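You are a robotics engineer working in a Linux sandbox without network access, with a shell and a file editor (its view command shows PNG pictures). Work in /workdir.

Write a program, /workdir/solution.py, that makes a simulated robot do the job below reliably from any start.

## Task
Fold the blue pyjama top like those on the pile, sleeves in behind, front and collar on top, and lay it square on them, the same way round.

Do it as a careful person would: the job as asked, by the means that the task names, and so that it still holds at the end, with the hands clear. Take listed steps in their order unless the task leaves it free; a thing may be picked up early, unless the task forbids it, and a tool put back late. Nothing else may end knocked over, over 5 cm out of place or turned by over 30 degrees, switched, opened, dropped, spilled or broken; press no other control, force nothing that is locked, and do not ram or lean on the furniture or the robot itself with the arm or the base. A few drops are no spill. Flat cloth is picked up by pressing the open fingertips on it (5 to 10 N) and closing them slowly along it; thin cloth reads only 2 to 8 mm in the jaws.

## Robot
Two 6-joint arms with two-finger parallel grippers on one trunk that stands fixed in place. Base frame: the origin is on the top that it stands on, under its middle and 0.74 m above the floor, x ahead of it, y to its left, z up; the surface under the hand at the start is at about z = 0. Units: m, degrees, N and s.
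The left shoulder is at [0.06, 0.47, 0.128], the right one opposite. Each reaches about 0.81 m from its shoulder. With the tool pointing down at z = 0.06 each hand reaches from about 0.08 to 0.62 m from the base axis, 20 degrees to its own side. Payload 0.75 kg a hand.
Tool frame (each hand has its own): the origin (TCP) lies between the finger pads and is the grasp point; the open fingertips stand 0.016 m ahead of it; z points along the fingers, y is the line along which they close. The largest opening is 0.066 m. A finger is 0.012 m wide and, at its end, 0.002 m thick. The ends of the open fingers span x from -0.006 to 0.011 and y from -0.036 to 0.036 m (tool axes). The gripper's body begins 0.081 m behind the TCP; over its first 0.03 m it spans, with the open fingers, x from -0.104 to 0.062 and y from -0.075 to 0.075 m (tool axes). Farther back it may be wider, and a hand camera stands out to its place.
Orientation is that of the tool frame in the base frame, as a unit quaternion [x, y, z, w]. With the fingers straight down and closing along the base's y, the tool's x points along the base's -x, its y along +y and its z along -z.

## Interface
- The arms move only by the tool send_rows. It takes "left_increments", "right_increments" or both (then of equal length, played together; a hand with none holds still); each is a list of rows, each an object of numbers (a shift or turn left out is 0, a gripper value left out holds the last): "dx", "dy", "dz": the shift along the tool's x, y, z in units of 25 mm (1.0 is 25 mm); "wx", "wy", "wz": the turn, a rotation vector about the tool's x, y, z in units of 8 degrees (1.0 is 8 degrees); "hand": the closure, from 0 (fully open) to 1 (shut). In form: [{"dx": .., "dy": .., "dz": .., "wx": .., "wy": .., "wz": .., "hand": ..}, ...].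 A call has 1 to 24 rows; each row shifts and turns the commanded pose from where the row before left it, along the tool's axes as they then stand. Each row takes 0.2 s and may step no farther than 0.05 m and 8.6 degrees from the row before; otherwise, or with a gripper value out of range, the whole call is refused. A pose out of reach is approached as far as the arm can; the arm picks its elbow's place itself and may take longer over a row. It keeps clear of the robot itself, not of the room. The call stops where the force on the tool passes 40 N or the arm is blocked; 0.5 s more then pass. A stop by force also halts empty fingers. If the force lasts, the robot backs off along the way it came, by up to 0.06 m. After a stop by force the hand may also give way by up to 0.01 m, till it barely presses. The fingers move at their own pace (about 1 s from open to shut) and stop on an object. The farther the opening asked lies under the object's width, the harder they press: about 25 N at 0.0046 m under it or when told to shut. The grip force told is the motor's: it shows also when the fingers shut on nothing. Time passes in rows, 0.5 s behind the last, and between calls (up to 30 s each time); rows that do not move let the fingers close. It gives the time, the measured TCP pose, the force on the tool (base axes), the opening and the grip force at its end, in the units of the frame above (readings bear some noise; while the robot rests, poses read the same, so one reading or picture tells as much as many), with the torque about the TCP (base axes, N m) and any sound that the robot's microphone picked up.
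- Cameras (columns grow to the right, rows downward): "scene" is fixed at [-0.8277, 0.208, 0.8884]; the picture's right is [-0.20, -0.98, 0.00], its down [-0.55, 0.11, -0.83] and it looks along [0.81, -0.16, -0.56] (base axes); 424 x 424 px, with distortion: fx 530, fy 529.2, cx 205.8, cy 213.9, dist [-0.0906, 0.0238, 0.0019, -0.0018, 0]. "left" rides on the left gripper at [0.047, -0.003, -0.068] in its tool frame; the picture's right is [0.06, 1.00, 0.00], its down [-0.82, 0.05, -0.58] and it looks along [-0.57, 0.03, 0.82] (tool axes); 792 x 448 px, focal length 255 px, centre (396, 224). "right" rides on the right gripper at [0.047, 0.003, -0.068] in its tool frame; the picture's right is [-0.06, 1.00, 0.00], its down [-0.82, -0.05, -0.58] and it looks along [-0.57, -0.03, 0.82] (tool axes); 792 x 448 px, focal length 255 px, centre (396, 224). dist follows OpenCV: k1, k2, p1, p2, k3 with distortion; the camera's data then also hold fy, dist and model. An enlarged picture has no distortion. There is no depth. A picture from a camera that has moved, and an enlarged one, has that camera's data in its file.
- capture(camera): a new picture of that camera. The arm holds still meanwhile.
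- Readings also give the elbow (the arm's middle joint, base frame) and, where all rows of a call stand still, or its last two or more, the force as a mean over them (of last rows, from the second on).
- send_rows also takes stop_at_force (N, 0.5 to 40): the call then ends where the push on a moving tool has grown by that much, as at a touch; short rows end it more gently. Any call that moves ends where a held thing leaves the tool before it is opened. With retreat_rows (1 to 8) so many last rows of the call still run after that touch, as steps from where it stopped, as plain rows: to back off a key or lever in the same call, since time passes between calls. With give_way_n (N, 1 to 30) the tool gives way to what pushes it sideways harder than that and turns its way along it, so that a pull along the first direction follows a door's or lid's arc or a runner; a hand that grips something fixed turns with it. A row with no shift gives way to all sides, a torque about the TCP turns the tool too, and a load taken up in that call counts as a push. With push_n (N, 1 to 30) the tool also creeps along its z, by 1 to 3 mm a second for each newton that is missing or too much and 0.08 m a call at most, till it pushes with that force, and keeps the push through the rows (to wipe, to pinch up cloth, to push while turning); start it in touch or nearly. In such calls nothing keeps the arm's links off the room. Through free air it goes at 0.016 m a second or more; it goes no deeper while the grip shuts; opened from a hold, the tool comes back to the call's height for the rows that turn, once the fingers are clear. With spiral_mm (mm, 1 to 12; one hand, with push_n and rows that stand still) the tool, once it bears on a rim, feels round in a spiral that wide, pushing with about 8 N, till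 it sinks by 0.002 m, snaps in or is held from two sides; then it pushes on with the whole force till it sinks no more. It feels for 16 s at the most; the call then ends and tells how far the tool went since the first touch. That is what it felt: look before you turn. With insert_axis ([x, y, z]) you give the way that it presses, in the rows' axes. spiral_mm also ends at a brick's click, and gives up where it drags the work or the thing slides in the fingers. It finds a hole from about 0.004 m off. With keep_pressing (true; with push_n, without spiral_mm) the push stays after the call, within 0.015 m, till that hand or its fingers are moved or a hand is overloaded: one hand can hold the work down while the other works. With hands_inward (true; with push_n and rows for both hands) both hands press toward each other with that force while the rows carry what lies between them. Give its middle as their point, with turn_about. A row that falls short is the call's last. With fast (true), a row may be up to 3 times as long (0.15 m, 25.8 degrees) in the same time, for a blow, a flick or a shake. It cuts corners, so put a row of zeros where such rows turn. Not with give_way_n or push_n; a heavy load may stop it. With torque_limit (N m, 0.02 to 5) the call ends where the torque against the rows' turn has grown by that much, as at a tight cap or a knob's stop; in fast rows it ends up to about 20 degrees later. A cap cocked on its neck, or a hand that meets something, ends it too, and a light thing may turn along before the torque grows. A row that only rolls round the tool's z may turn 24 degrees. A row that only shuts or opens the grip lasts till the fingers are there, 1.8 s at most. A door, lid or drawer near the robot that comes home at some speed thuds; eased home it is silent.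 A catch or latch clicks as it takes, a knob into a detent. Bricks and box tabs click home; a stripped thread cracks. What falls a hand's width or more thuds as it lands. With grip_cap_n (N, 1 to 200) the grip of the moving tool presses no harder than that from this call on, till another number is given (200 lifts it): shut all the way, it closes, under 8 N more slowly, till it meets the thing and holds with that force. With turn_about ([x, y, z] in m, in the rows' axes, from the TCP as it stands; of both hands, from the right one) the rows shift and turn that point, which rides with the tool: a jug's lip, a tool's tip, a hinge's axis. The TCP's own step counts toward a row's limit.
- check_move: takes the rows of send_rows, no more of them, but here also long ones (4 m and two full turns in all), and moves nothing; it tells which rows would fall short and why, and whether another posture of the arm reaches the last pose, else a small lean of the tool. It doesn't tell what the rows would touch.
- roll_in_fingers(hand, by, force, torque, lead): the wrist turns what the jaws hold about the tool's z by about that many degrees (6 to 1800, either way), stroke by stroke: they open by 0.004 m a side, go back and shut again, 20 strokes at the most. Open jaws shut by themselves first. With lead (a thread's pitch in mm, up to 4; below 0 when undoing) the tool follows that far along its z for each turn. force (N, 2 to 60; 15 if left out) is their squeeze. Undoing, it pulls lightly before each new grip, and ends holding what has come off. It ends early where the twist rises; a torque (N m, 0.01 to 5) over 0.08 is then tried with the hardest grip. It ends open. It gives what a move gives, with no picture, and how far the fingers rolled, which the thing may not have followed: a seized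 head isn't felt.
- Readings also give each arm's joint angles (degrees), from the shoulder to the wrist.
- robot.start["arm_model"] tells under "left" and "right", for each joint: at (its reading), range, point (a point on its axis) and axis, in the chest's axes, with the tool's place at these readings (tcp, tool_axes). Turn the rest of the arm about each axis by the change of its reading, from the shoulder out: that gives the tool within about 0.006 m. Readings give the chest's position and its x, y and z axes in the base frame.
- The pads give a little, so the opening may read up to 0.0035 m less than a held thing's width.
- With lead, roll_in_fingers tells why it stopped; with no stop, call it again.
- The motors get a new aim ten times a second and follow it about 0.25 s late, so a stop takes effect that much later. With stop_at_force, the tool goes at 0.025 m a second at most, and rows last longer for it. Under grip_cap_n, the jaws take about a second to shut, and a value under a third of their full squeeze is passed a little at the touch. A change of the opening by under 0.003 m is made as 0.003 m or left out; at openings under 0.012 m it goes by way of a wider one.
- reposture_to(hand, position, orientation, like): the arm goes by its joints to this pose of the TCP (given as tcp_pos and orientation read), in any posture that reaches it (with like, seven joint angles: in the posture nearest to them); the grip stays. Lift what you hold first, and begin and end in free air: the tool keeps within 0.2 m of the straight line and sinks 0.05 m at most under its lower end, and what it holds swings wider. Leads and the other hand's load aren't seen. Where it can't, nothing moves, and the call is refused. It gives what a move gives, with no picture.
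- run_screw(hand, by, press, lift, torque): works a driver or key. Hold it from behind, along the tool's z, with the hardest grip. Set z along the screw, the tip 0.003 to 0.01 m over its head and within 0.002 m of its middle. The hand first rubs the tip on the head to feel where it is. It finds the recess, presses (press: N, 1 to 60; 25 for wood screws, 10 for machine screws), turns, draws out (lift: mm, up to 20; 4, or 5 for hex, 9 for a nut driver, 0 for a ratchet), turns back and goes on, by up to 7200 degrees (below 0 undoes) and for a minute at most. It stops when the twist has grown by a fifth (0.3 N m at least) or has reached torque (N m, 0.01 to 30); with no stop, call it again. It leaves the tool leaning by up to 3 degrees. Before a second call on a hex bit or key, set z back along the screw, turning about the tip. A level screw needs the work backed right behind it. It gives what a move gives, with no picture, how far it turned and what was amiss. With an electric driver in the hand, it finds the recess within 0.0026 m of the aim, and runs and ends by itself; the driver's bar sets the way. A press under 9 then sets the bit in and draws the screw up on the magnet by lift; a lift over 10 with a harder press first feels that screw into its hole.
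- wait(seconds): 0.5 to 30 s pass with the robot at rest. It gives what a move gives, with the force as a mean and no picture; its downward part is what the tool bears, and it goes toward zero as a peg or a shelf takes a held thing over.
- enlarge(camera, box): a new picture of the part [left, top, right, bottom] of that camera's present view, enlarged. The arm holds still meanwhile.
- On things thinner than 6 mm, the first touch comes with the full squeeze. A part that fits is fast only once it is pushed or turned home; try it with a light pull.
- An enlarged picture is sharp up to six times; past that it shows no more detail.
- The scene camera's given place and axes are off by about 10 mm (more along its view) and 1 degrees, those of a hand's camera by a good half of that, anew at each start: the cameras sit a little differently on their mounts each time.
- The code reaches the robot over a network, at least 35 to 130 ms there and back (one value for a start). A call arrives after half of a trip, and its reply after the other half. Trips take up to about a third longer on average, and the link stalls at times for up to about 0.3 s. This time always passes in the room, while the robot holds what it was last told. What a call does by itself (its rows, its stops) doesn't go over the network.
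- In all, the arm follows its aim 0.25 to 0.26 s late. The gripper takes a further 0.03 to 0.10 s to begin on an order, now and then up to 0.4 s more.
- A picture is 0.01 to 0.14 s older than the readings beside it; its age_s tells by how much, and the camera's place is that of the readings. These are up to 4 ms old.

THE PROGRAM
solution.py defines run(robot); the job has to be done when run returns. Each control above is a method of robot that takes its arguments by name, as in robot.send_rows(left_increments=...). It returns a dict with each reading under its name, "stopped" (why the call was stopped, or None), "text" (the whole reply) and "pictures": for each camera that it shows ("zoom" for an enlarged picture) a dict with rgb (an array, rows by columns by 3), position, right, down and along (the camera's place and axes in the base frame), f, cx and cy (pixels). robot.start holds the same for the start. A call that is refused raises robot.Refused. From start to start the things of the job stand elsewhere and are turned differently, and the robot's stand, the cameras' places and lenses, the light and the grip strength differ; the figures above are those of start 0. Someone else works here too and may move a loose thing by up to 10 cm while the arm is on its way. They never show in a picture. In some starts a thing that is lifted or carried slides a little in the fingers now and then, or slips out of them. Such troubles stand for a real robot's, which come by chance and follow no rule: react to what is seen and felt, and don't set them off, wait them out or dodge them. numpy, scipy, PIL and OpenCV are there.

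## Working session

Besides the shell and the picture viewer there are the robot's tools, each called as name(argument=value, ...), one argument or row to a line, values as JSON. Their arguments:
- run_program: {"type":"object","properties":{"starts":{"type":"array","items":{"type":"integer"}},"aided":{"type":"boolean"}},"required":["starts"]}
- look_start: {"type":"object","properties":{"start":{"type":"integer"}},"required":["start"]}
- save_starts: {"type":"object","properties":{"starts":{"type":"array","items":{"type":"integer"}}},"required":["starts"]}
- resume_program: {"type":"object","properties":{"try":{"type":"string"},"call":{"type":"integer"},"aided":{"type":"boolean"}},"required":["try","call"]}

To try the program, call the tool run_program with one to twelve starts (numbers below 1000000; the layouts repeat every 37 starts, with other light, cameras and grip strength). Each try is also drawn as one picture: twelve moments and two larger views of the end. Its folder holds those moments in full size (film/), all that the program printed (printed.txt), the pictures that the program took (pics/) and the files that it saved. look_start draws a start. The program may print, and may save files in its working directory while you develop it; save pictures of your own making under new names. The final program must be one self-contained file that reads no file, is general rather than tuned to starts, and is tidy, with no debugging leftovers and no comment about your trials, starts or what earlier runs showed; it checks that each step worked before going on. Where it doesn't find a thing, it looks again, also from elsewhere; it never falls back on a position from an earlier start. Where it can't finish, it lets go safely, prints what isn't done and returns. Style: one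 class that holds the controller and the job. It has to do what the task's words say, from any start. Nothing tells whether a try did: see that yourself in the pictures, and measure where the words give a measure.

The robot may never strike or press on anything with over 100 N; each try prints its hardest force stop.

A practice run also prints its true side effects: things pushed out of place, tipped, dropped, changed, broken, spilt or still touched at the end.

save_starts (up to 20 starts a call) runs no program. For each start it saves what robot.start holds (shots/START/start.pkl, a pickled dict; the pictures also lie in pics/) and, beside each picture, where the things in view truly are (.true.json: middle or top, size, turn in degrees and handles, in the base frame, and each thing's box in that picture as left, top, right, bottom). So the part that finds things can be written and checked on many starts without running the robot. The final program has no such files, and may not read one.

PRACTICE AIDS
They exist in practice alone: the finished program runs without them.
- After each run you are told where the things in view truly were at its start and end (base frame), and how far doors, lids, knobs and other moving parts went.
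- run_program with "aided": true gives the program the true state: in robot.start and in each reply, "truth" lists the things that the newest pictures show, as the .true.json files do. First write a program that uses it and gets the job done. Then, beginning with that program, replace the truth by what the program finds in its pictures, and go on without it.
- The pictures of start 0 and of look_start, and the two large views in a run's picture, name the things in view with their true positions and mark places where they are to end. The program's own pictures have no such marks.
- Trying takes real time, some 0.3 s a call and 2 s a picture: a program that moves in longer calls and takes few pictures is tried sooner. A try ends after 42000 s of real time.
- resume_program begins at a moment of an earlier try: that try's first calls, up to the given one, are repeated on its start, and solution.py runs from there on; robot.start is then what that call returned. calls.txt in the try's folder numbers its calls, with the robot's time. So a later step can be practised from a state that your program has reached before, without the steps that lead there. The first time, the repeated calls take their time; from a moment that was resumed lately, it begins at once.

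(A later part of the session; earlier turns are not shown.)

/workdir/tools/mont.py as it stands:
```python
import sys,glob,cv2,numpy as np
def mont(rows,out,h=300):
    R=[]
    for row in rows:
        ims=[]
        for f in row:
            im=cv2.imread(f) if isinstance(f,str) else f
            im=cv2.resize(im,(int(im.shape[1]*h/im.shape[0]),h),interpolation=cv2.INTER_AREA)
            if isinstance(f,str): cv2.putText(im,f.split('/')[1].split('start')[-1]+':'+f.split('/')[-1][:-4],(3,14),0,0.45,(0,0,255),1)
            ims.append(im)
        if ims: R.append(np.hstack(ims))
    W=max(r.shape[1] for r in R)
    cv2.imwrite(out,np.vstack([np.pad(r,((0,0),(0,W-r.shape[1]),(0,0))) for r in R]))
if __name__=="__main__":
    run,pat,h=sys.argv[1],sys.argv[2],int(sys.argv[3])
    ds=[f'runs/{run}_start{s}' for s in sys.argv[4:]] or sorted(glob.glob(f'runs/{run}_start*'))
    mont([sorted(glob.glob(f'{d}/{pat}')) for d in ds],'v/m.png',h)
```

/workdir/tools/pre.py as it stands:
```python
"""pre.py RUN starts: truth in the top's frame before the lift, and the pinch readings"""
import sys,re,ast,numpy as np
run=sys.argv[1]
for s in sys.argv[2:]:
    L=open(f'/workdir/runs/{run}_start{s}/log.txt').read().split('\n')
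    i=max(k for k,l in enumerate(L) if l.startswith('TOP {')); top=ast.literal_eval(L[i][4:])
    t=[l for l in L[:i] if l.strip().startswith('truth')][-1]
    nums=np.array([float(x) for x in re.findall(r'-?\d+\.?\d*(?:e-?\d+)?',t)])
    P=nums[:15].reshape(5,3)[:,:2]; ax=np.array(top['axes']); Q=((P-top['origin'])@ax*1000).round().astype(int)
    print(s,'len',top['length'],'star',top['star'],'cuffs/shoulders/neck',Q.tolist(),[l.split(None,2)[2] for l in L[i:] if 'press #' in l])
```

View /workdir/v/a.png

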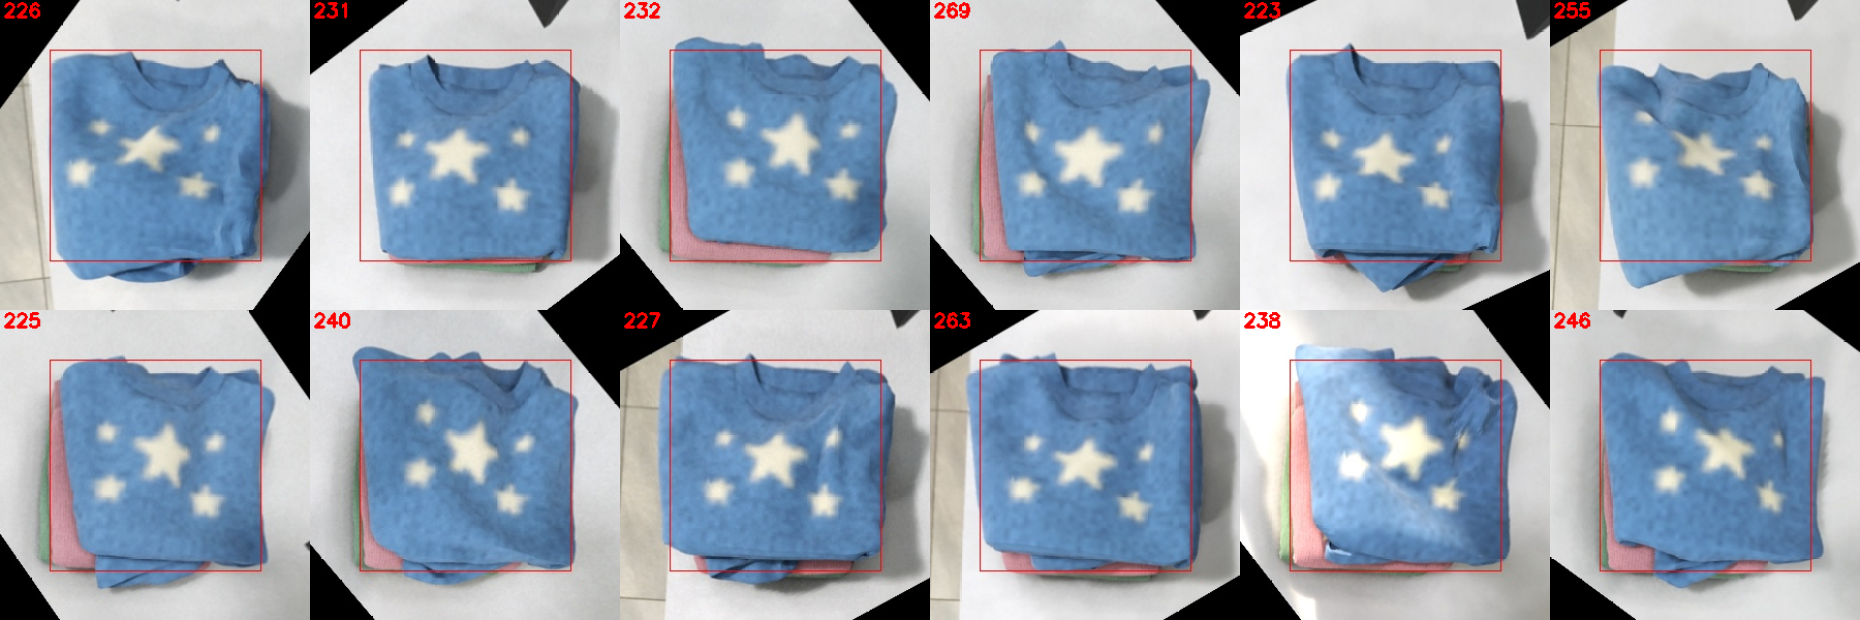

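View /workdir/v/b.png

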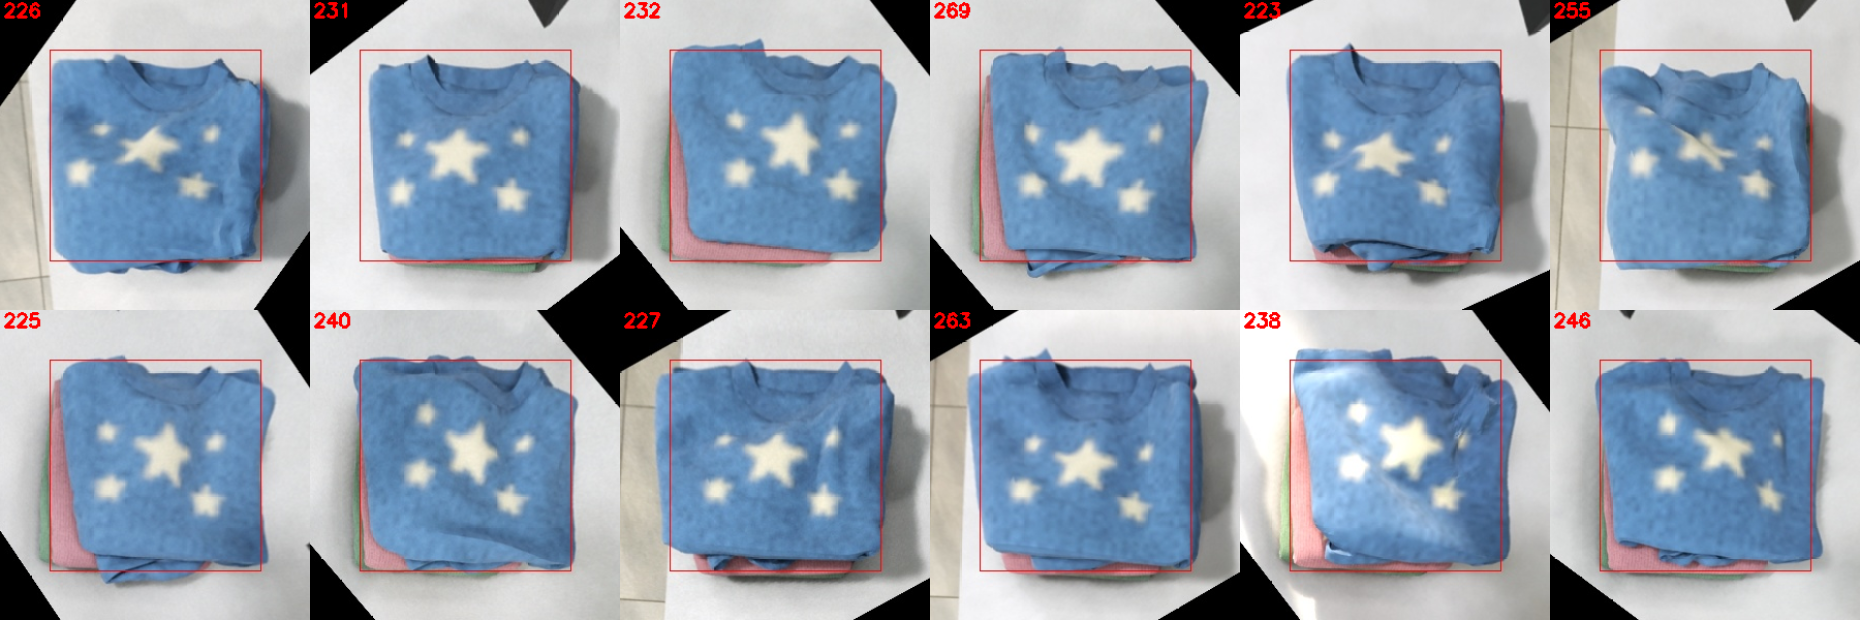

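```bash
cd /workdir && python3 tools/pk.py 025 'z0,z1,z2,z3,z4' 300 a 232 269 246 231 227; for s in 226 231 232 269 223 255 225 240 227 263 238 246; do echo "== $s"; grep -E "in pile" runs/025_start$s/log.txt | sed 's/      in pile: //; s/cuffs\/shoulders\/neck//' | cut -c1-200 | sed -n '1p;3p;5p'; done; python3 tools/pre.py 025 226 231 232 269 223 255 225 240 227 263 238 246
```

```text
== 226
hands [[30, -16], [20, 129]]  [[-63, -48], [5, -68], [23, 114], [-21, 120], [9, 136]] z [71, 279, 553, 349, 507]
hands [[-133, -72], [-121, 87]]  [[-51, -47], [41, -89], [-110, 69], [-63, 86], [-134, 103]] z [57, 60, 215, 57, 168]
hands [[88, -82], [87, 76]]  [[-48, -47], [41, -90], [66, 56], [-65, 88], [10, 93]] z [55, 58, 67, 53, 54]
== 231
hands [[26, -16], [11, 126]]  [[-73, -40], [2, -52], [33, 95], [-4, 110], [5, 138]] z [76, 265, 562, 347, 514]
hands [[-138, -72], [-128, 79]]  [[-69, -22], [31, -61], [-114, 61], [-41, 72], [-144, 97]] z [58, 54, 210, 53, 163]
hands [[84, -79], [82, 70]]  [[-66, -25], [33, -60], [75, 52], [-43, 72], [10, 88]] z [56, 53, 57, 53, 58]
== 232
hands [[8, 124], [7, -30]]  [[-31, -13], [36, -38], [36, 91], [13, 133], [35, 132]] z [56, 266, 567, 343, 508]
hands [[-132, 90], [-148, -66]]  [[-28, -19], [67, -56], [-113, 59], [-68, 102], [-126, 104]] z [56, 54, 217, 60, 171]
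hands [[77, 71], [74, -82]]  [[-26, -19], [66, -59], [70, 43], [-70, 98], [20, 92]] z [54, 53, 66, 62, 67]
== 269
hands [[-3, 122], [7, -30]]  [[10, 90], [30, -44], [31, 100], [19, 133], [17, 140]] z [57, 285, 573, 330, 504]
hands [[-137, 84], [-148, -73]]  [[14, 84], [38, -68], [-114, 58], [-45, 96], [-138, 100]] z [57, 55, 206, 53, 163]
hands [[77, 69], [76, -93]]  [[14, 84], [39, -67], [74, 48], [-45, 96], [22, 92]] z [56, 55, 67, 53, 64]
== 223
hands [[34, -29], [22, 115]]  [[-15, -71], [59, -1], [29, 90], [-8, 105], [-8, 126]] z [70, 279, 545, 345, 514]
hands [[-146, -79], [-113, 71]]  [[14, -53], [71, -53], [-108, 34], [-59, 79], [-138, 88]] z [54, 61, 206, 53, 175]
hands [[81, -83], [85, 71]]  [[15, -52], [73, -67], [57, 29], [-60, 78], [2, 90]] z [56, 55, 53, 53, 59]
== 255
hands [[32, -32], [18, 119]]  [[-59, -48], [83, -34], [22, 96], [2, 89], [16, 116]] z [81, 272, 538, 347, 512]
hands [[-140, -78], [-116, 76]]  [[-45, -38], [73, -65], [-117, 51], [-70, 80], [-122, 93]] z [55, 59, 205, 62, 178]
hands [[90, -77], [84, 71]]  [[-45, -38], [76, -63], [43, 47], [-68, 76], [-1, 82]] z [56, 54, 53, 54, 53]
== 225
hands [[3, 119], [11, -34]]  [[-38, 36], [33, -44], [28, 89], [5, 110], [26, 129]] z [56, 288, 572, 328, 493]
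hands [[-124, 79], [-151, -75]]  [[-38, 35], [26, -67], [-109, 52], [-44, 82], [-118, 96]] z [57, 59, 221, 61, 165]
hands [[79, 75], [82, -85]]  [[-37, 34], [30, -67], [74, 50], [-44, 79], [3, 89]] z [56, 57, 61, 61, 63]
== 240
hands [[-4, 115], [10, -36]]  [[-55, 59], [49, -69], [27, 89], [18, 131], [33, 126]] z [55, 297, 566, 341, 510]
hands [[-129, 74], [-150, -82]]  [[-54, 55], [36, -77], [-110, 47], [-93, 114], [-126, 100]] z [55, 58, 216, 55, 181]
hands [[74, 74], [80, -85]]  [[-54, 55], [37, -78], [78, 46], [-87, 109], [23, 101]] z [55, 55, 53, 68, 66]
== 227
hands [[27, -25], [9, 122]]  [[-60, -24], [16, -61], [35, 102], [-9, 107], [-5, 134]] z [79, 285, 567, 352, 519]
hands [[-137, -56], [-127, 96]]  [[-43, 7], [10, -64], [-110, 73], [-90, 89], [-140, 120]] z [57, 60, 221, 54, 172]
hands [[81, -82], [79, 66]]  [[-40, 8], [13, -67], [85, 40], [-92, 84], [22, 95]] z [58, 56, 64, 53, 59]
== 263
hands [[38, -18], [19, 122]]  [[-39, -41], [2, -27], [26, 104], [-20, 112], [-18, 133]] z [73, 280, 565, 356, 522]
hands [[-126, -51], [-118, 100]]  [[-23, -43], [6, -39], [-108, 81], [-87, 90], [-133, 120]] z [54, 70, 214, 54, 166]
hands [[90, -82], [86, 69]]  [[-23, -43], [13, -41], [83, 50], [-89, 87], [13, 94]] z [53, 66, 53, 53, 59]
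== 238
hands [[9, 126], [15, -26]]  [[-44, 87], [34, -36], [28, 106], [33, 140], [39, 135]] z [57, 284, 571, 336, 508]
hands [[-126, 106], [-136, -52]]  [[-46, 81], [-2, -35], [-106, 88], [-65, 133], [-135, 130]] z [55, 53, 229, 39, 189]
hands [[82, 70], [83, -90]]  [[-45, 76], [-2, -36], [79, 56], [-74, 114], [38, 102]] z [55, 53, 71, 39, 66]
== 246
hands [[5, 128], [13, -21]]  [[-24, 10], [42, -44], [38, 99], [22, 116], [28, 138]] z [56, 279, 576, 331, 502]
hands [[-129, 104], [-137, -49]]  [[-18, 4], [5, -44], [-104, 83], [-78, 92], [-141, 124]] z [55, 70, 208, 64, 164]
hands [[81, 75], [85, -82]]  [[-17, 4], [10, -46], [68, 56], [-75, 87], [23, 98]] z [54, 67, 56, 62, 52]
226 len 0.204 star 0.091 cuffs/shoulders/neck [[-16, 270], [-29, -195], [141, -154], [156, 156], [177, -2]] ["45 {'left': 7.0, 'right': 6.2}"]
231 len 0.206 star 0.089 cuffs/shoulders/neck [[13, 266], [-7, -186], [147, -158], [150, 155], [189, 2]] ["45 {'left': 6.2, 'right': 6.9}"]
232 len 0.2 star 0.09 cuffs/shoulders/neck [[17, 283], [-13, -224], [137, -154], [158, 157], [180, -6]] ["45 {'left': 5.5, 'right': 4.8}"]
269 len 0.204 star 0.09 cuffs/shoulders/neck [[-9, 279], [11, -234], [147, -156], [152, 159], [193, -2]] ["45 {'left': 5.8, 'right': 6.7}"]
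223 len 0.204 star 0.092 cuffs/shoulders/neck [[-29, 275], [11, -217], [135, -159], [156, 158], [186, -2]] ["45 {'left': 4.5, 'right': 3.8}"]
255 len 0.2 star 0.09 cuffs/shoulders/neck [[68, 257], [75, -230], [127, -163], [143, 157], [180, -1]] ["45 {'left': 6.9, 'right': 3.7}"]
225 len 0.198 star 0.089 cuffs/shoulders/neck [[-14, 230], [-2, -189], [137, -159], [134, 154], [177, -4]] ["45 {'left': 3.8, 'right': 6.2}"]
240 len 0.2 star 0.084 cuffs/shoulders/neck [[100, 252], [22, -231], [141, -161], [149, 156], [189, -4]] ["45 {'left': 4.1, 'right': 5.2}"]
227 len 0.202 star 0.091 cuffs/shoulders/neck [[115, 231], [7, -197], [152, -154], [168, 162], [203, -1]] ["45 {'left': 6.4, 'right': 3.8}"]
263 len 0.2 star 0.086 cuffs/shoulders/neck [[-26, 266], [-91, -256], [134, -153], [157, 155], [188, -5]] ["45 {'left': 5.0, 'right': 4.6}"]
238 len 0.196 star 0.088 cuffs/shoulders/neck [[17, 282], [6, -218], [137, -158], [156, 154], [189, -5]] ["45 {'left': 3.0, 'right': 5.6}"]
246 len 0.204 star 0.088 cuffs/shoulders/neck [[67, 262], [20, -179], [149, -160], [152, 151], [191, -9]] ["45 {'left': 4.0, 'right': 4.5}"]
```

View /workdir/v/a.png

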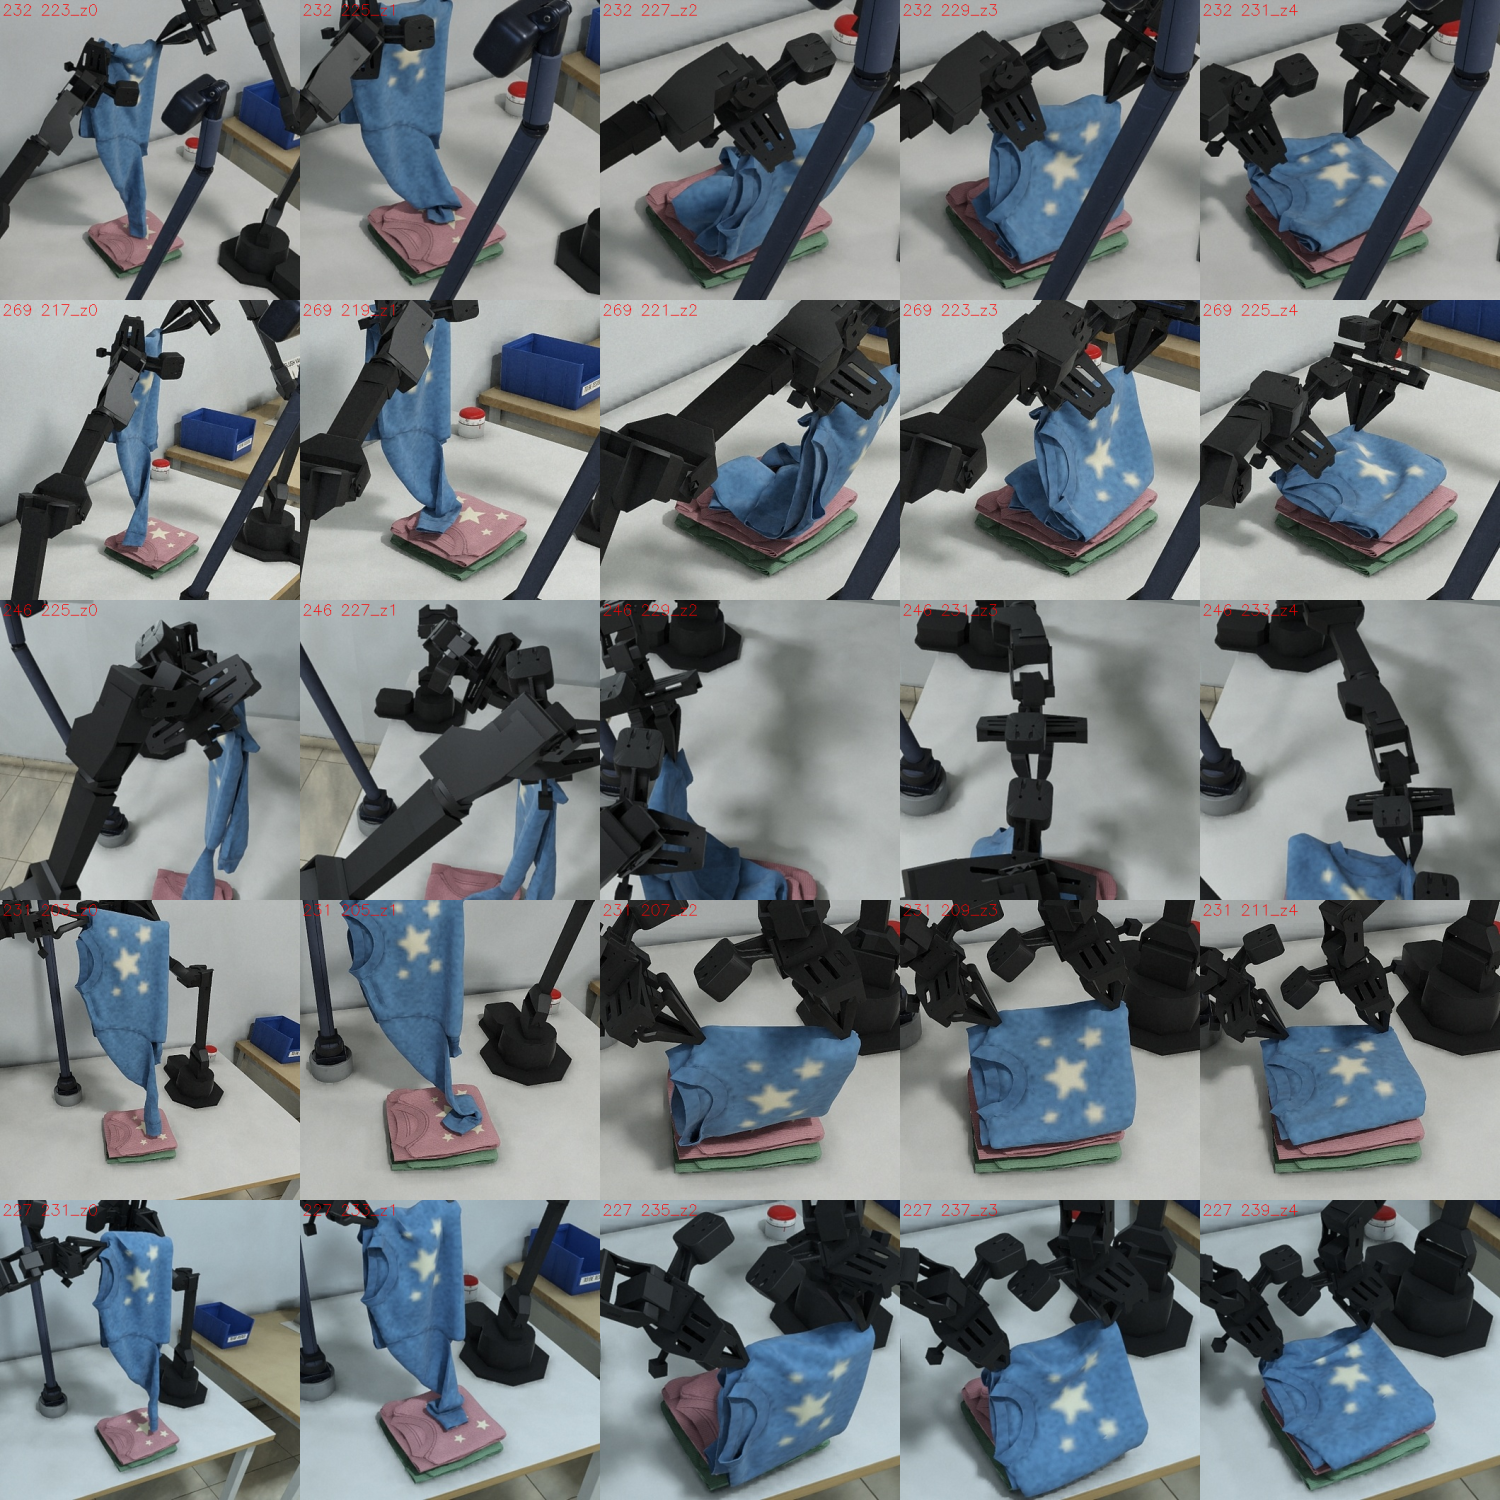

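```bash
cd /workdir && ls && cat build.sh && wc -l src/*.py && cat src/a_head.py
```

```text
__pycache__
build.sh
old
pics
runs
shots
solution.py
src
src_017
src_022
src_024
start0
tools
v
#!/bin/bash
# build.sh EXPERIMENT : development build
cd /workdir; cat src/a_head.py src/b_ctrl.py src/c[0-9]_*.py src/dev.py src/$1.py > solution.py; cp solution.py tools/sol.py; python3 -m py_compile solution.py && date
   411 src/a_head.py
   501 src/b_ctrl.py
   114 src/c1_push.py
   107 src/c2_spread.py
   110 src/c3_fold.py
   169 src/dev.py
    27 src/e10.py
     8 src/e11.py
    26 src/e12.py
    27 src/e13.py
    12 src/e14.py
    26 src/e15.py
    15 src/e16.py
    12 src/e17.py
    17 src/e18.py
    22 src/e4.py
    27 src/e5.py
    90 src/e6.py
   112 src/e7.py
    69 src/e8.py
    31 src/e9.py
  1933 total
"""Fold the blue pyjama top and lay it on the pile."""
import itertools

import cv2
import numpy as np
from scipy import ndimage
from scipy.optimize import least_squares
from scipy.spatial.transform import Rotation
from scipy.stats import theilslopes

SIDES = ("left", "right")
SIGN = {"left": 1, "right": -1}
OTHER = {"left": "right", "right": "left"}
UP = np.array([0.0, 0.0, 1.0])

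# The arm: shoulder, links, joint limits, and the fingers in the tool frame.
SHOULDER = {hand: np.array([0.06, 0.47 * SIGN[hand], 0.128]) for hand in SIDES}
UPPER_ARM, FOREARM, HAND = np.array([0.06, 0.0, 0.3]), 0.3, 0.2
JOINT_MIN = np.array([-165.0, -96.0, 28.0, -115.0, 12.0, -162.0])
JOINT_MAX = np.array([165.0, 64.0, 168.0, 115.0, 117.0, 162.0])
FLANGE_TO_TOOL = np.array([[0.0, 0.0, 1.0], [0.0, 1.0, 0.0], [-1.0, 0.0, 0.0]])
FINGER_TIPS = np.array([[0.0063, -0.0347, 0.02], [0.0063, 0.0347, 0.02]])
TIP = 0.016

# The hand as balls (x, y, z in the tool frame, radius), and what stands round it (radius, height).
HAND_BALLS = np.array(
    [[x, side * y, z, radius] for side in (1, -1) for x, y, z, radius in (
        (0.004, 0.039, -0.002, 0.008), (-0.003, 0.049, -0.046, 0.011), (-0.007, 0.07, -0.088, 0.012),
        (-0.098, 0.015, -0.113, 0.014), (0.0, 0.04, -0.105, 0.018))]
    + [[0.053, 0, -0.086, 0.009], [0, 0, -0.03, 0.01], [-0.055, 0, -0.12, 0.015], [0, 0, -0.159, 0.041],
       [0, 0, -0.203, 0.028]])
BALL_RADII = np.r_[HAND_BALLS[:, 3], np.full(6, 0.04)]
ARM_BASE, POST_FOOT = (0.117, 0.096), (0.055, 0.072)
WORK_DEPTH = 0.56

# The pile: half its side and its height. Pushed this far off its middle, it slides along these curves (1/m).
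HALF, HALF_SEEN, PILE_TOP = 0.1, 0.092, 0.05
PUSH_OFFSETS, PUSH_CURVES = np.array([-0.054, -0.04, 0.0, 0.04, 0.054]), np.array([-6.5, -3.5, 0.0, 3.5, 6.5])
PUSH_LEVEL = 0.01
PUSH_STYLES = [(hand, style) for style in ((30, 0), (30, 180), (18, 0), (18, 180)) for hand in SIDES]

# The print on a folded top: x across it, y toward the collar, z above the table.
STARS = np.array([[-0.0094, -0.0209, 0.0492], [0.0398, -0.0552, 0.0513], [-0.0565, -0.0582, 0.0493],
                  [-0.0616, -0.0008, 0.0421], [0.0437, 0.0009, 0.0421]])

# The blue top: half its span when it is held out by the cuffs, and how far its collar lies beyond the big star.
HALF_SPAN, COLLAR = 0.347, 0.12

# Where it is pinched (beyond the big star, off its middle line): beside the collar, and on the fold along its side.
NECK_PINCH, SIDE_PINCH, FOLD_MARGIN = (0.077, 0.088), (0.075, 0.1), 0.018

# What the jaws read with any cloth in them, and with all layers of the doubled top.
HELD, ALL_LAYERS = 0.0012, 0.0028
NECK_OPENINGS, NECK_FORCE, LINE_OPENINGS = (0.031, 0.034, 0.038), 4.0, (0.045, 0.052, 0.06)

# The way on which the top is laid out from its cuffs: distance from its hem, and height.
SPREAD_WAY = [(-0.02, 0.36), (0.0, 0.31), (0.11, 0.18), (0.235, 0.09)]

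# The way on which it is lifted by its side: the shares of its way and of its turn to the pile, its offset and its height.
RISE = [(0, 0, 0.1, 0.08), (0.05, 0, 0.1, 0.2), (0.25, 0.25, 0.08, 0.28), (0.45, 0.5, 0.05, 0.36), (0.62, 0.8, 0.02, 0.44)]

# The way on which it is laid on the pile in pleats: across the pile, toward its collar, above its top, and how much
# higher and farther across than the collar's end the folded end is held.
HANG = [(0.0, 0.1, 0.49, 0.0, 0.0), (0.015, 0.06, 0.535, 0.0, 0.0)]
PLEATS = [[(0.025, 0.06, 0.5, 0.0, 0.0), (0.08, 0.06, 0.41, 0.0, 0.0)],
          [(0.03, 0.045, 0.31, 0.0, 0.0), (-0.03, 0.035, 0.26, 0.0, -0.005), (-0.135, 0.02, 0.205, 0.0, -0.015)],
          [(-0.1, 0.014, 0.195, 0.0, -0.012), (-0.022, 0.01, 0.17, 0.0, -0.006)],
          [(0.045, 0.006, 0.11, 0.0, 0.0), (0.078, 0.006, 0.06, 0.0, 0.0), (0.086, 0.006, 0.04, 0.0, 0.0)]]
SIDE_LEAN, SWEEP = 35, 0.015
TUCK_DEPTH, TUCK_LEAN, TUCK_ROLL, TUCK_OPENING, TUCK_LEVEL, PEEK = 0.015, 50, 90, 0.0, 0.057, 0.008

# The map of the table: its columns run along x and its rows along y.
CELL, MAP_CORNER, MAP_SHAPE = 0.002, np.array([-0.2, -0.7]), (700, 450)
MAP = np.stack(np.meshgrid(np.arange(MAP_SHAPE[1]), np.arange(MAP_SHAPE[0])), -1) * CELL + MAP_CORNER

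# Spread of the joints' zero errors (degrees) and of the camera's seat (mm, degrees).
ERROR_SPREAD = np.array([1.5, 1.0, 1.2, 2.5, 2.5, 2.5, 4.0, 4.0, 4.0, 0.6, 0.6, 0.6])


class GiveUp(Exception):
    """A step cannot be done."""


def closure_for(opening):
    return 1 - opening / 0.066


def unit(v):
    v = np.asarray(v, float)
    return v / np.linalg.norm(v)


def angle_of(x, y):
    return np.degrees(np.arctan2(y, x))


def heading(v):
    return angle_of(v[..., 0], v[..., 1])


def direction(angle):
    return np.stack([np.cos(np.radians(angle)), np.sin(np.radians(angle))], -1)


def wrap(angle):
    return (angle + 180.0) % 360.0 - 180.0


def at(xy, z):
    """Points of the plane, given a third value."""
    return np.stack(np.broadcast_arrays(xy[..., 0], xy[..., 1], z), -1)


def rot(axis, angle):
    """Rotation by so many degrees about axis 0, 1 or 2."""
    c, s = np.cos(np.radians(angle)), np.sin(np.radians(angle))
    i, j = (axis + 1) % 3, (axis + 2) % 3
    m = np.zeros(np.shape(angle) + (3, 3))
    m[..., axis, axis], m[..., i, i], m[..., i, j], m[..., j, i], m[..., j, j] = 1.0, c, -s, s, c
    return m


def tool(yaw, lean=0.0, roll=0.0):
    """Fingers down, leaning toward the heading yaw and closing across it, then rolled."""
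    return rot(2, yaw) @ rot(1, 180.0 - lean) @ rot(2, -roll)


def touching(xy, axes, z=0.0):
    """The pose at which the fingertips stand on the level z at xy."""
    drop = -TIP * axes[..., 2, 2] + np.maximum(0.006 * axes[..., 2, 0], -0.011 * axes[..., 2, 0])
    return at(xy - TIP * axes[..., :2, 2], z + drop), axes


def forward(hand, q):
    """TCP position and tool axes for six joint angles."""
    s = -SIGN[hand]
    upper = rot(2, s * q[..., 0]) @ rot(1, q[..., 1])
    fore = upper @ rot(1, q[..., 2] - 90.0)
    flange = fore @ rot(0, s * q[..., 3]) @ rot(1, q[..., 4]) @ rot(0, s * q[..., 5])
    return SHOULDER[hand] + upper @ UPPER_ARM + FOREARM * fore[..., 0] + HAND * flange[..., 0], flange @ FLANGE_TO_TOOL


def inverse(hand, p, axes):
    """Elbow-up joint angles for TCP poses; not a number beyond the arm's length."""
    s, upper = -SIGN[hand], np.linalg.norm(UPPER_ARM)
    wrist = p - HAND * axes[..., 2] - SHOULDER[hand]
    out, span = np.hypot(wrist[..., 0], wrist[..., 1]), np.linalg.norm(wrist, axis=-1)
    span = np.where((span > 0.06) & (span < upper + FOREARM), span, np.nan)
    rise = np.arctan2(wrist[..., 2], out) + np.arccos((upper ** 2 + span ** 2 - FOREARM ** 2) / (2 * upper * span))
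    shoulder = 90.0 - np.degrees(rise + np.arctan2(UPPER_ARM[0], UPPER_ARM[2]))
    dip = -angle_of(out - upper * np.cos(rise), wrist[..., 2] - upper * np.sin(rise))
    m = np.swapaxes(rot(2, heading(wrist)) @ rot(1, dip), -1, -2) @ axes @ FLANGE_TO_TOOL.T
    return np.stack([s * heading(wrist), shoulder, dip - shoulder + 90.0, s * angle_of(-m[..., 2, 0], m[..., 1, 0]),
                     np.degrees(np.arccos(np.clip(m[..., 0, 0], -1, 1))), s * angle_of(m[..., 0, 2], m[..., 0, 1])], -1)


def arm_balls(hand, p, axes):
    """Centres of the balls that cover hand and forearm, and the upper arm's direction."""
    q = inverse(hand, p, axes)
    upper = rot(2, -SIGN[hand] * q[..., 0]) @ rot(1, q[..., 1])
    wrist, elbow = (p - HAND * axes[..., 2])[..., None, :], (SHOULDER[hand] + upper @ UPPER_ARM)[..., None, :]
    centres = [p[..., None, :] + HAND_BALLS[:, :3] @ np.swapaxes(axes, -1, -2),
               wrist + np.linspace(0, 1, 7)[1:, None] * (elbow - wrist)]
    return np.concatenate(centres, -2), upper[..., 2]


def clearance(hand, p, axes):
    """Room between the arm and its own base, its upper arm and the post."""
    centres, upper = arm_balls(hand, p, axes)

    def from_drum(xy, radius, height):
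        return np.maximum(np.linalg.norm(centres[..., :2] - xy, axis=-1) - radius, centres[..., 2] - height)

    offset = centres - SHOULDER[hand]
    along = np.clip((offset * upper[..., None, :]).sum(-1), 0.0, 0.3)[..., None] * upper[..., None, :]
    own = np.minimum(from_drum(SHOULDER[hand][:2], *ARM_BASE), np.linalg.norm(offset - along, axis=-1) - 0.057)
    own[..., len(HAND_BALLS):] = np.inf
    pole = np.hypot(centres[..., 0] - 0.033 + 0.34 * centres[..., 2], centres[..., 1]) - 0.023
    return (np.minimum(np.minimum(own, pole), from_drum(0.0, *POST_FOOT)) - BALL_RADII).min(-1)


def separation(left, right):
    """Room between the two arms in these poses."""
    a, b = arm_balls("left", *left)[0], arm_balls("right", *right)[0]
    gaps = np.linalg.norm(a[..., :, None, :] - b[..., None, :, :], axis=-1) - BALL_RADII[:, None] - BALL_RADII
    return gaps.min((-1, -2))


def reaches(hand, p, axes, room=0.012):
    """Whether the arm takes these poses with its joints off their limits and with room to spare."""
    q = inverse(hand, p, axes)
    front = (arm_balls(hand, p, axes)[0][..., 0] + BALL_RADII).max(-1)
    return ((q > JOINT_MIN) & (q < JOINT_MAX)).all(-1) & (clearance(hand, p, axes) > room) & (front < WORK_DEPTH)


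def pushed(pile, side, curve, length):
    """A pile's pose (x, y, yaw) after a push along an arc, and the pose of the fingertips behind it."""
    turn = np.degrees(curve * length)
    start = pile[..., 2] + 90.0 * side
    centre = pile[..., :2] + (length * np.sinc(turn / 360))[..., None] * direction(start + turn / 2)
    aside = np.interp(curve, PUSH_CURVES, PUSH_OFFSETS)[..., None]
    tips = centre - HALF * direction(start + turn) + aside * direction(start + turn - 90)
    return at(centre, pile[..., 2] + turn), at(tips, start + turn)


def pushing_pose(tips, style, z=PUSH_LEVEL):
    return touching(tips[..., :2], tool(tips[..., 2], *style), z)


def pose_miss(pile, goal):
    """How far piles are from a pose, with 4 degrees counted as a centimetre."""
    return np.hypot(np.linalg.norm(pile[..., :2] - goal[:2], axis=-1), wrap(pile[..., 2] - goal[2]) / 400)


def project(view, points):
    """Pixels and depths of points of the base frame."""
    v = (np.asarray(points) - view["origin"]) @ view["axes"]
    return view["centre"] + view["f"] * v[..., :2] / np.maximum(v[..., 2:], 1e-3), v[..., 2]


def on_plane(view, pixels, z=0.0):
    """Where the rays of pixels meet the level z."""
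    xy = (np.asarray(pixels, float) - view["centre"]) / view["f"]
    rays = np.concatenate([xy, np.ones_like(xy[..., :1])], -1) @ view["axes"].T
    return view["origin"] + rays * (z - view["origin"][2]) / np.minimum(rays[..., 2:], -1e-3)


def fit_rigid(model, seen):
    """Turn (degrees) and shift that lay model points on seen points, in the plane."""
    a, b = model - model.mean(0), seen - seen.mean(0)
    angle = angle_of((a * b).sum(), (a[:, 0] * b[:, 1] - a[:, 1] * b[:, 0]).sum())
    return angle, seen.mean(0) - rot(2, angle)[:2, :2] @ model.mean(0)


def largest_blob(mask):
    labels, count = ndimage.label(mask, np.ones((3, 3)))
    return labels == 1 + np.argmax(np.bincount(labels.ravel())[1:]) if count else mask


def disc(radius):
    return cv2.getStructuringElement(cv2.MORPH_ELLIPSE, (2 * radius + 1, 2 * radius + 1))


def opened(mask, radius):
    return cv2.morphologyEx(mask.astype(np.uint8), cv2.MORPH_OPEN, disc(radius)) > 0


def closed(mask, radius):
    return cv2.morphologyEx(mask.astype(np.uint8), cv2.MORPH_CLOSE, disc(radius)) > 0


def grown(mask, radius):
    return cv2.dilate(mask.astype(np.uint8), disc(radius)) > 0


def colours(view):
    """The picture's channels, smoothed and scaled so that the table is white."""
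    rgb = cv2.GaussianBlur(view["rgb"].astype(np.float32), (0, 0), 0.9) / view["white"]
    return rgb[..., 0], rgb[..., 1], rgb[..., 2]


def solid(mask):
    """A mask of cloth on the map with its specks dropped and its print filled in."""
    return ndimage.binary_fill_holes(closed(opened(mask, 1), 9))


def pink_mask(channels):
    """The pink cloth, told by its want of green, which is the same in warm and in cold light."""
    r, g, b = (np.log(channel + 0.02) for channel in channels)
    want = (r + b) / 2 - g
    return opened((want > 0.085) & (want < 0.38) & (r > b - 0.03) & (channels[0] > 0.12), 1)


def blue_mask(rgb):
    """The blue cloth in a picture whose colours are scaled so that the table is white."""
    r, g, b = np.moveaxis(cv2.GaussianBlur(rgb, (0, 0), 0.7), -1, 0)
    return (b - r > 0.055 + 0.14 * b) & (g - r > 0.33 * (b - r)) & (b > g)


def green_mask(rgb):
    r, g, b = np.moveaxis(cv2.GaussianBlur(rgb, (0, 0), 0.7), -1, 0)
    return opened((g > 1.15 * r + 0.01) & (g > 1.08 * b + 0.01), 1)


def print_blobs(view, cloth):
    """Middles and areas of the light patches that the cloth's mask encloses."""
    red = colours(view)[0] + colours(view)[1]
    labels, count = ndimage.label(ndimage.binary_fill_holes(cloth) & ~cloth)
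    blobs = []
    for index in range(1, count + 1):
        hole = labels == index
        if hole.sum() < 6:
            continue
        near = grown(hole, 2)
        ground, light = np.median(red[grown(hole, 4) & ~near]), np.percentile(red[hole], 90)
        if light > 1.15 * ground and np.percentile(red[near], 3) > 0.6 * ground:
            weight = np.clip(((red - ground) / (light - ground) - 0.2) / 0.6, 0, 1) * near
            blobs.append((*ndimage.center_of_mass(weight)[::-1], weight.sum()))
    return np.array(sorted(blobs, key=lambda blob: -blob[2])[:8]).reshape(-1, 3)


def match_stars(view, cloth, z):
    """Which stars of the print show at which pixels, or None."""
    blobs = print_blobs(view, cloth)
    if len(blobs) < 4:
        return None
    seen, model, best = on_plane(view, blobs[:, :2], z)[:, :2], STARS[:, :2], None
    for big, other, star in itertools.product(range(2), range(len(seen)), range(1, 5)):
        if other == big:
            continue
        got = complex(*(seen[other] - seen[big])) / complex(*(model[star] - model[0]))
        if not 0.7 < abs(got) < 1.4:
            continue
        laid = (model - model[0]) @ np.array([[got.real, got.imag], [-got.imag, got.real]]) + seen[big]
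        gaps = np.linalg.norm(laid[:, None] - seen[None], axis=2)
        cost = np.minimum(gaps.min(1), 0.018).sum() + 0.02 * big
        stars = np.flatnonzero(gaps.min(1) < 0.018)
        if len(stars) >= 4 and (best is None or cost < best[0]):
            best = (cost, stars, blobs[gaps.argmin(1)[stars], :2])
    return best and best[1:]


def finger_tips(brightest):
    """Pixels of the open fingers' upper corners, from each pixel's greatest brightness so far."""
    labels, _ = ndimage.label(opened(brightest[:300] < 0.55, 1))
    tips = []
    for side, column in ((1, 190), (-1, 600)):
        rows, cols = np.nonzero(labels == np.bincount(labels[200:260, column], minlength=2)[1:].argmax() + 1)
        if not len(rows):
            return None
        corner = np.argmax(side * cols - 1.5 * rows)
        tips.append([cols[corner], rows[corner]])
    tips = np.array(tips, float)
    return tips if (np.abs(tips - [[303, 175], [489, 175]]) < 45).all() else None


def to_cell(xy):
    """Column and row in the map of the table."""
    return (np.asarray(xy)[..., :2] - MAP_CORNER) / CELL


def on_map(image, xy):
    """The values of a map at spots of the table."""
    column, row = np.moveaxis(np.rint(to_cell(xy)).astype(int), -1, 0)
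    return image[row.clip(0, MAP_SHAPE[0] - 1), column.clip(0, MAP_SHAPE[1] - 1)]


def far_edge(mosaic):
    """The x at which the table ends, or as far as the hands may go."""
    logs = np.log(cv2.GaussianBlur(mosaic, (0, 0), 1.0) + 0.02)
    logs[ndimage.minimum_filter(mosaic.min(2), 5) < 0.25] = np.nan
    features = np.dstack([logs[..., 0] - logs[..., 2], 0.4 * logs[..., 1]])[np.abs(MAP[:, 0, 1]) < 0.4]
    step = np.linalg.norm(features[:, 6:] - features[:, :-6], axis=2)
    share = ndimage.maximum_filter1d(step > 0.045, 9, axis=1).sum(0) / np.isfinite(step).sum(0).clip(150)
    edges = MAP[0, 3:-3, 0][(share > 0.7) & (MAP[0, 3:-3, 0] > 0.3)]
    return min(edges[0] + 0.008, WORK_DEPTH) if len(edges) else WORK_DEPTH


def fit_square(inside, shown, expected):
    """The pose (x, y, yaw) of a square of the pile's size that best covers a mask of the map."""
    evidence = np.where(shown, np.where(inside, 1, -1), 0).astype(np.float32)
    near = np.linalg.norm(MAP - expected[:2], axis=2) < 0.16
    offsets = np.stack(np.meshgrid(*[np.arange(-80, 81)] * 2), -1) * CELL
    offers = []
    for yaw in expected[2] + np.arange(-44, 45, 2):
        beyond = np.abs(offsets @ rot(2, yaw)[:2, :2]).max(-1) - HALF_SEEN
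        score = near * cv2.filter2D(evidence, -1, np.clip(0.5 - beyond / 0.03, 0, 1).astype(np.float32))
        offers.append((score.max() * (CELL / HALF_SEEN / 2) ** 2, *MAP[np.unravel_index(score.argmax(), MAP_SHAPE)], yaw))
    return np.array(max(offers)[1:]) if max(offers)[0] > 0.45 else None


def farthest_spots(mask):
    """Two spots just inside the ends of a mask's longest chord, the left one first."""
    cells = MAP[mask]
    rim = cv2.convexHull(cells.astype(np.float32))[:, 0]
    spans = np.linalg.norm(rim[:, None] - rim, axis=2)
    ends = rim[list(np.unravel_index(spans.argmax(), spans.shape))]
    return [cells[np.linalg.norm(cells - end, axis=1) < 0.026].mean(0) for end in ends[np.argsort(-ends[:, 1])]]


def extent(cells, axis, where):
    """From where to where along an axis cells lie, on the line at which the other coordinate has a value."""
    on_line = cells[np.abs(cells[:, 1 - axis] - where) < 0.003, axis]
    return (on_line.min(), on_line.max()) if len(on_line) else (0.0, 0.0)


def measure_top(cloth, mosaic, toward):
    """The measures of the top if it lies flat and doubled over, its print up and its collar about toward; else None.

    Its origin is the middle of the fold; from there its axes run to the hem and across.
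    """
    star = largest_blob(opened(cloth & ~blue_mask(mosaic) & (mosaic[..., 0] > 0.45), 1))
    if star.sum() * CELL ** 2 < 0.0004:
        return None
    star, across = MAP[star].mean(0), np.linspace(-0.11, 0.11, 23)
    axes = rot(2, heading(toward))[:2, :2]
    edges = np.array([extent((MAP[cloth] - star) @ axes, 0, v) for v in across])
    slopes, offsets = np.transpose([theilslopes(edge, across)[:2] for edge in edges.T])
    waves = np.percentile(np.abs(edges - offsets - across[:, None] * slopes), 80, axis=0)
    axes = axes @ rot(2, -np.degrees(np.arctan(slopes[0])))[:2, :2]
    top = dict(origin=star + offsets[0] * axes[:, 0], axes=axes, length=offsets[1] - offsets[0], star=-offsets[0])
    flat = waves.max() < 0.012 and abs(slopes[1] - slopes[0]) < 0.2
    return top if flat and 0.18 < top["length"] < 0.27 and 0.04 < top["star"] < 0.11 else None


def side_profile(cells, side):
    """One side of the top on the pile: where along it it reaches out farthest, how far, and where its edge lies."""
    cells = cells @ rot(2, 90 * side)[:2, :2]
    places = np.linspace(-0.1, 0.1, 51)
    reach = np.array([extent(cells, 0, place)[1] for place in places])
    return np.median(places[reach > reach.max() - 0.003]), reach.max(), np.percentile(reach[np.abs(places) < 0.075], 30)
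```

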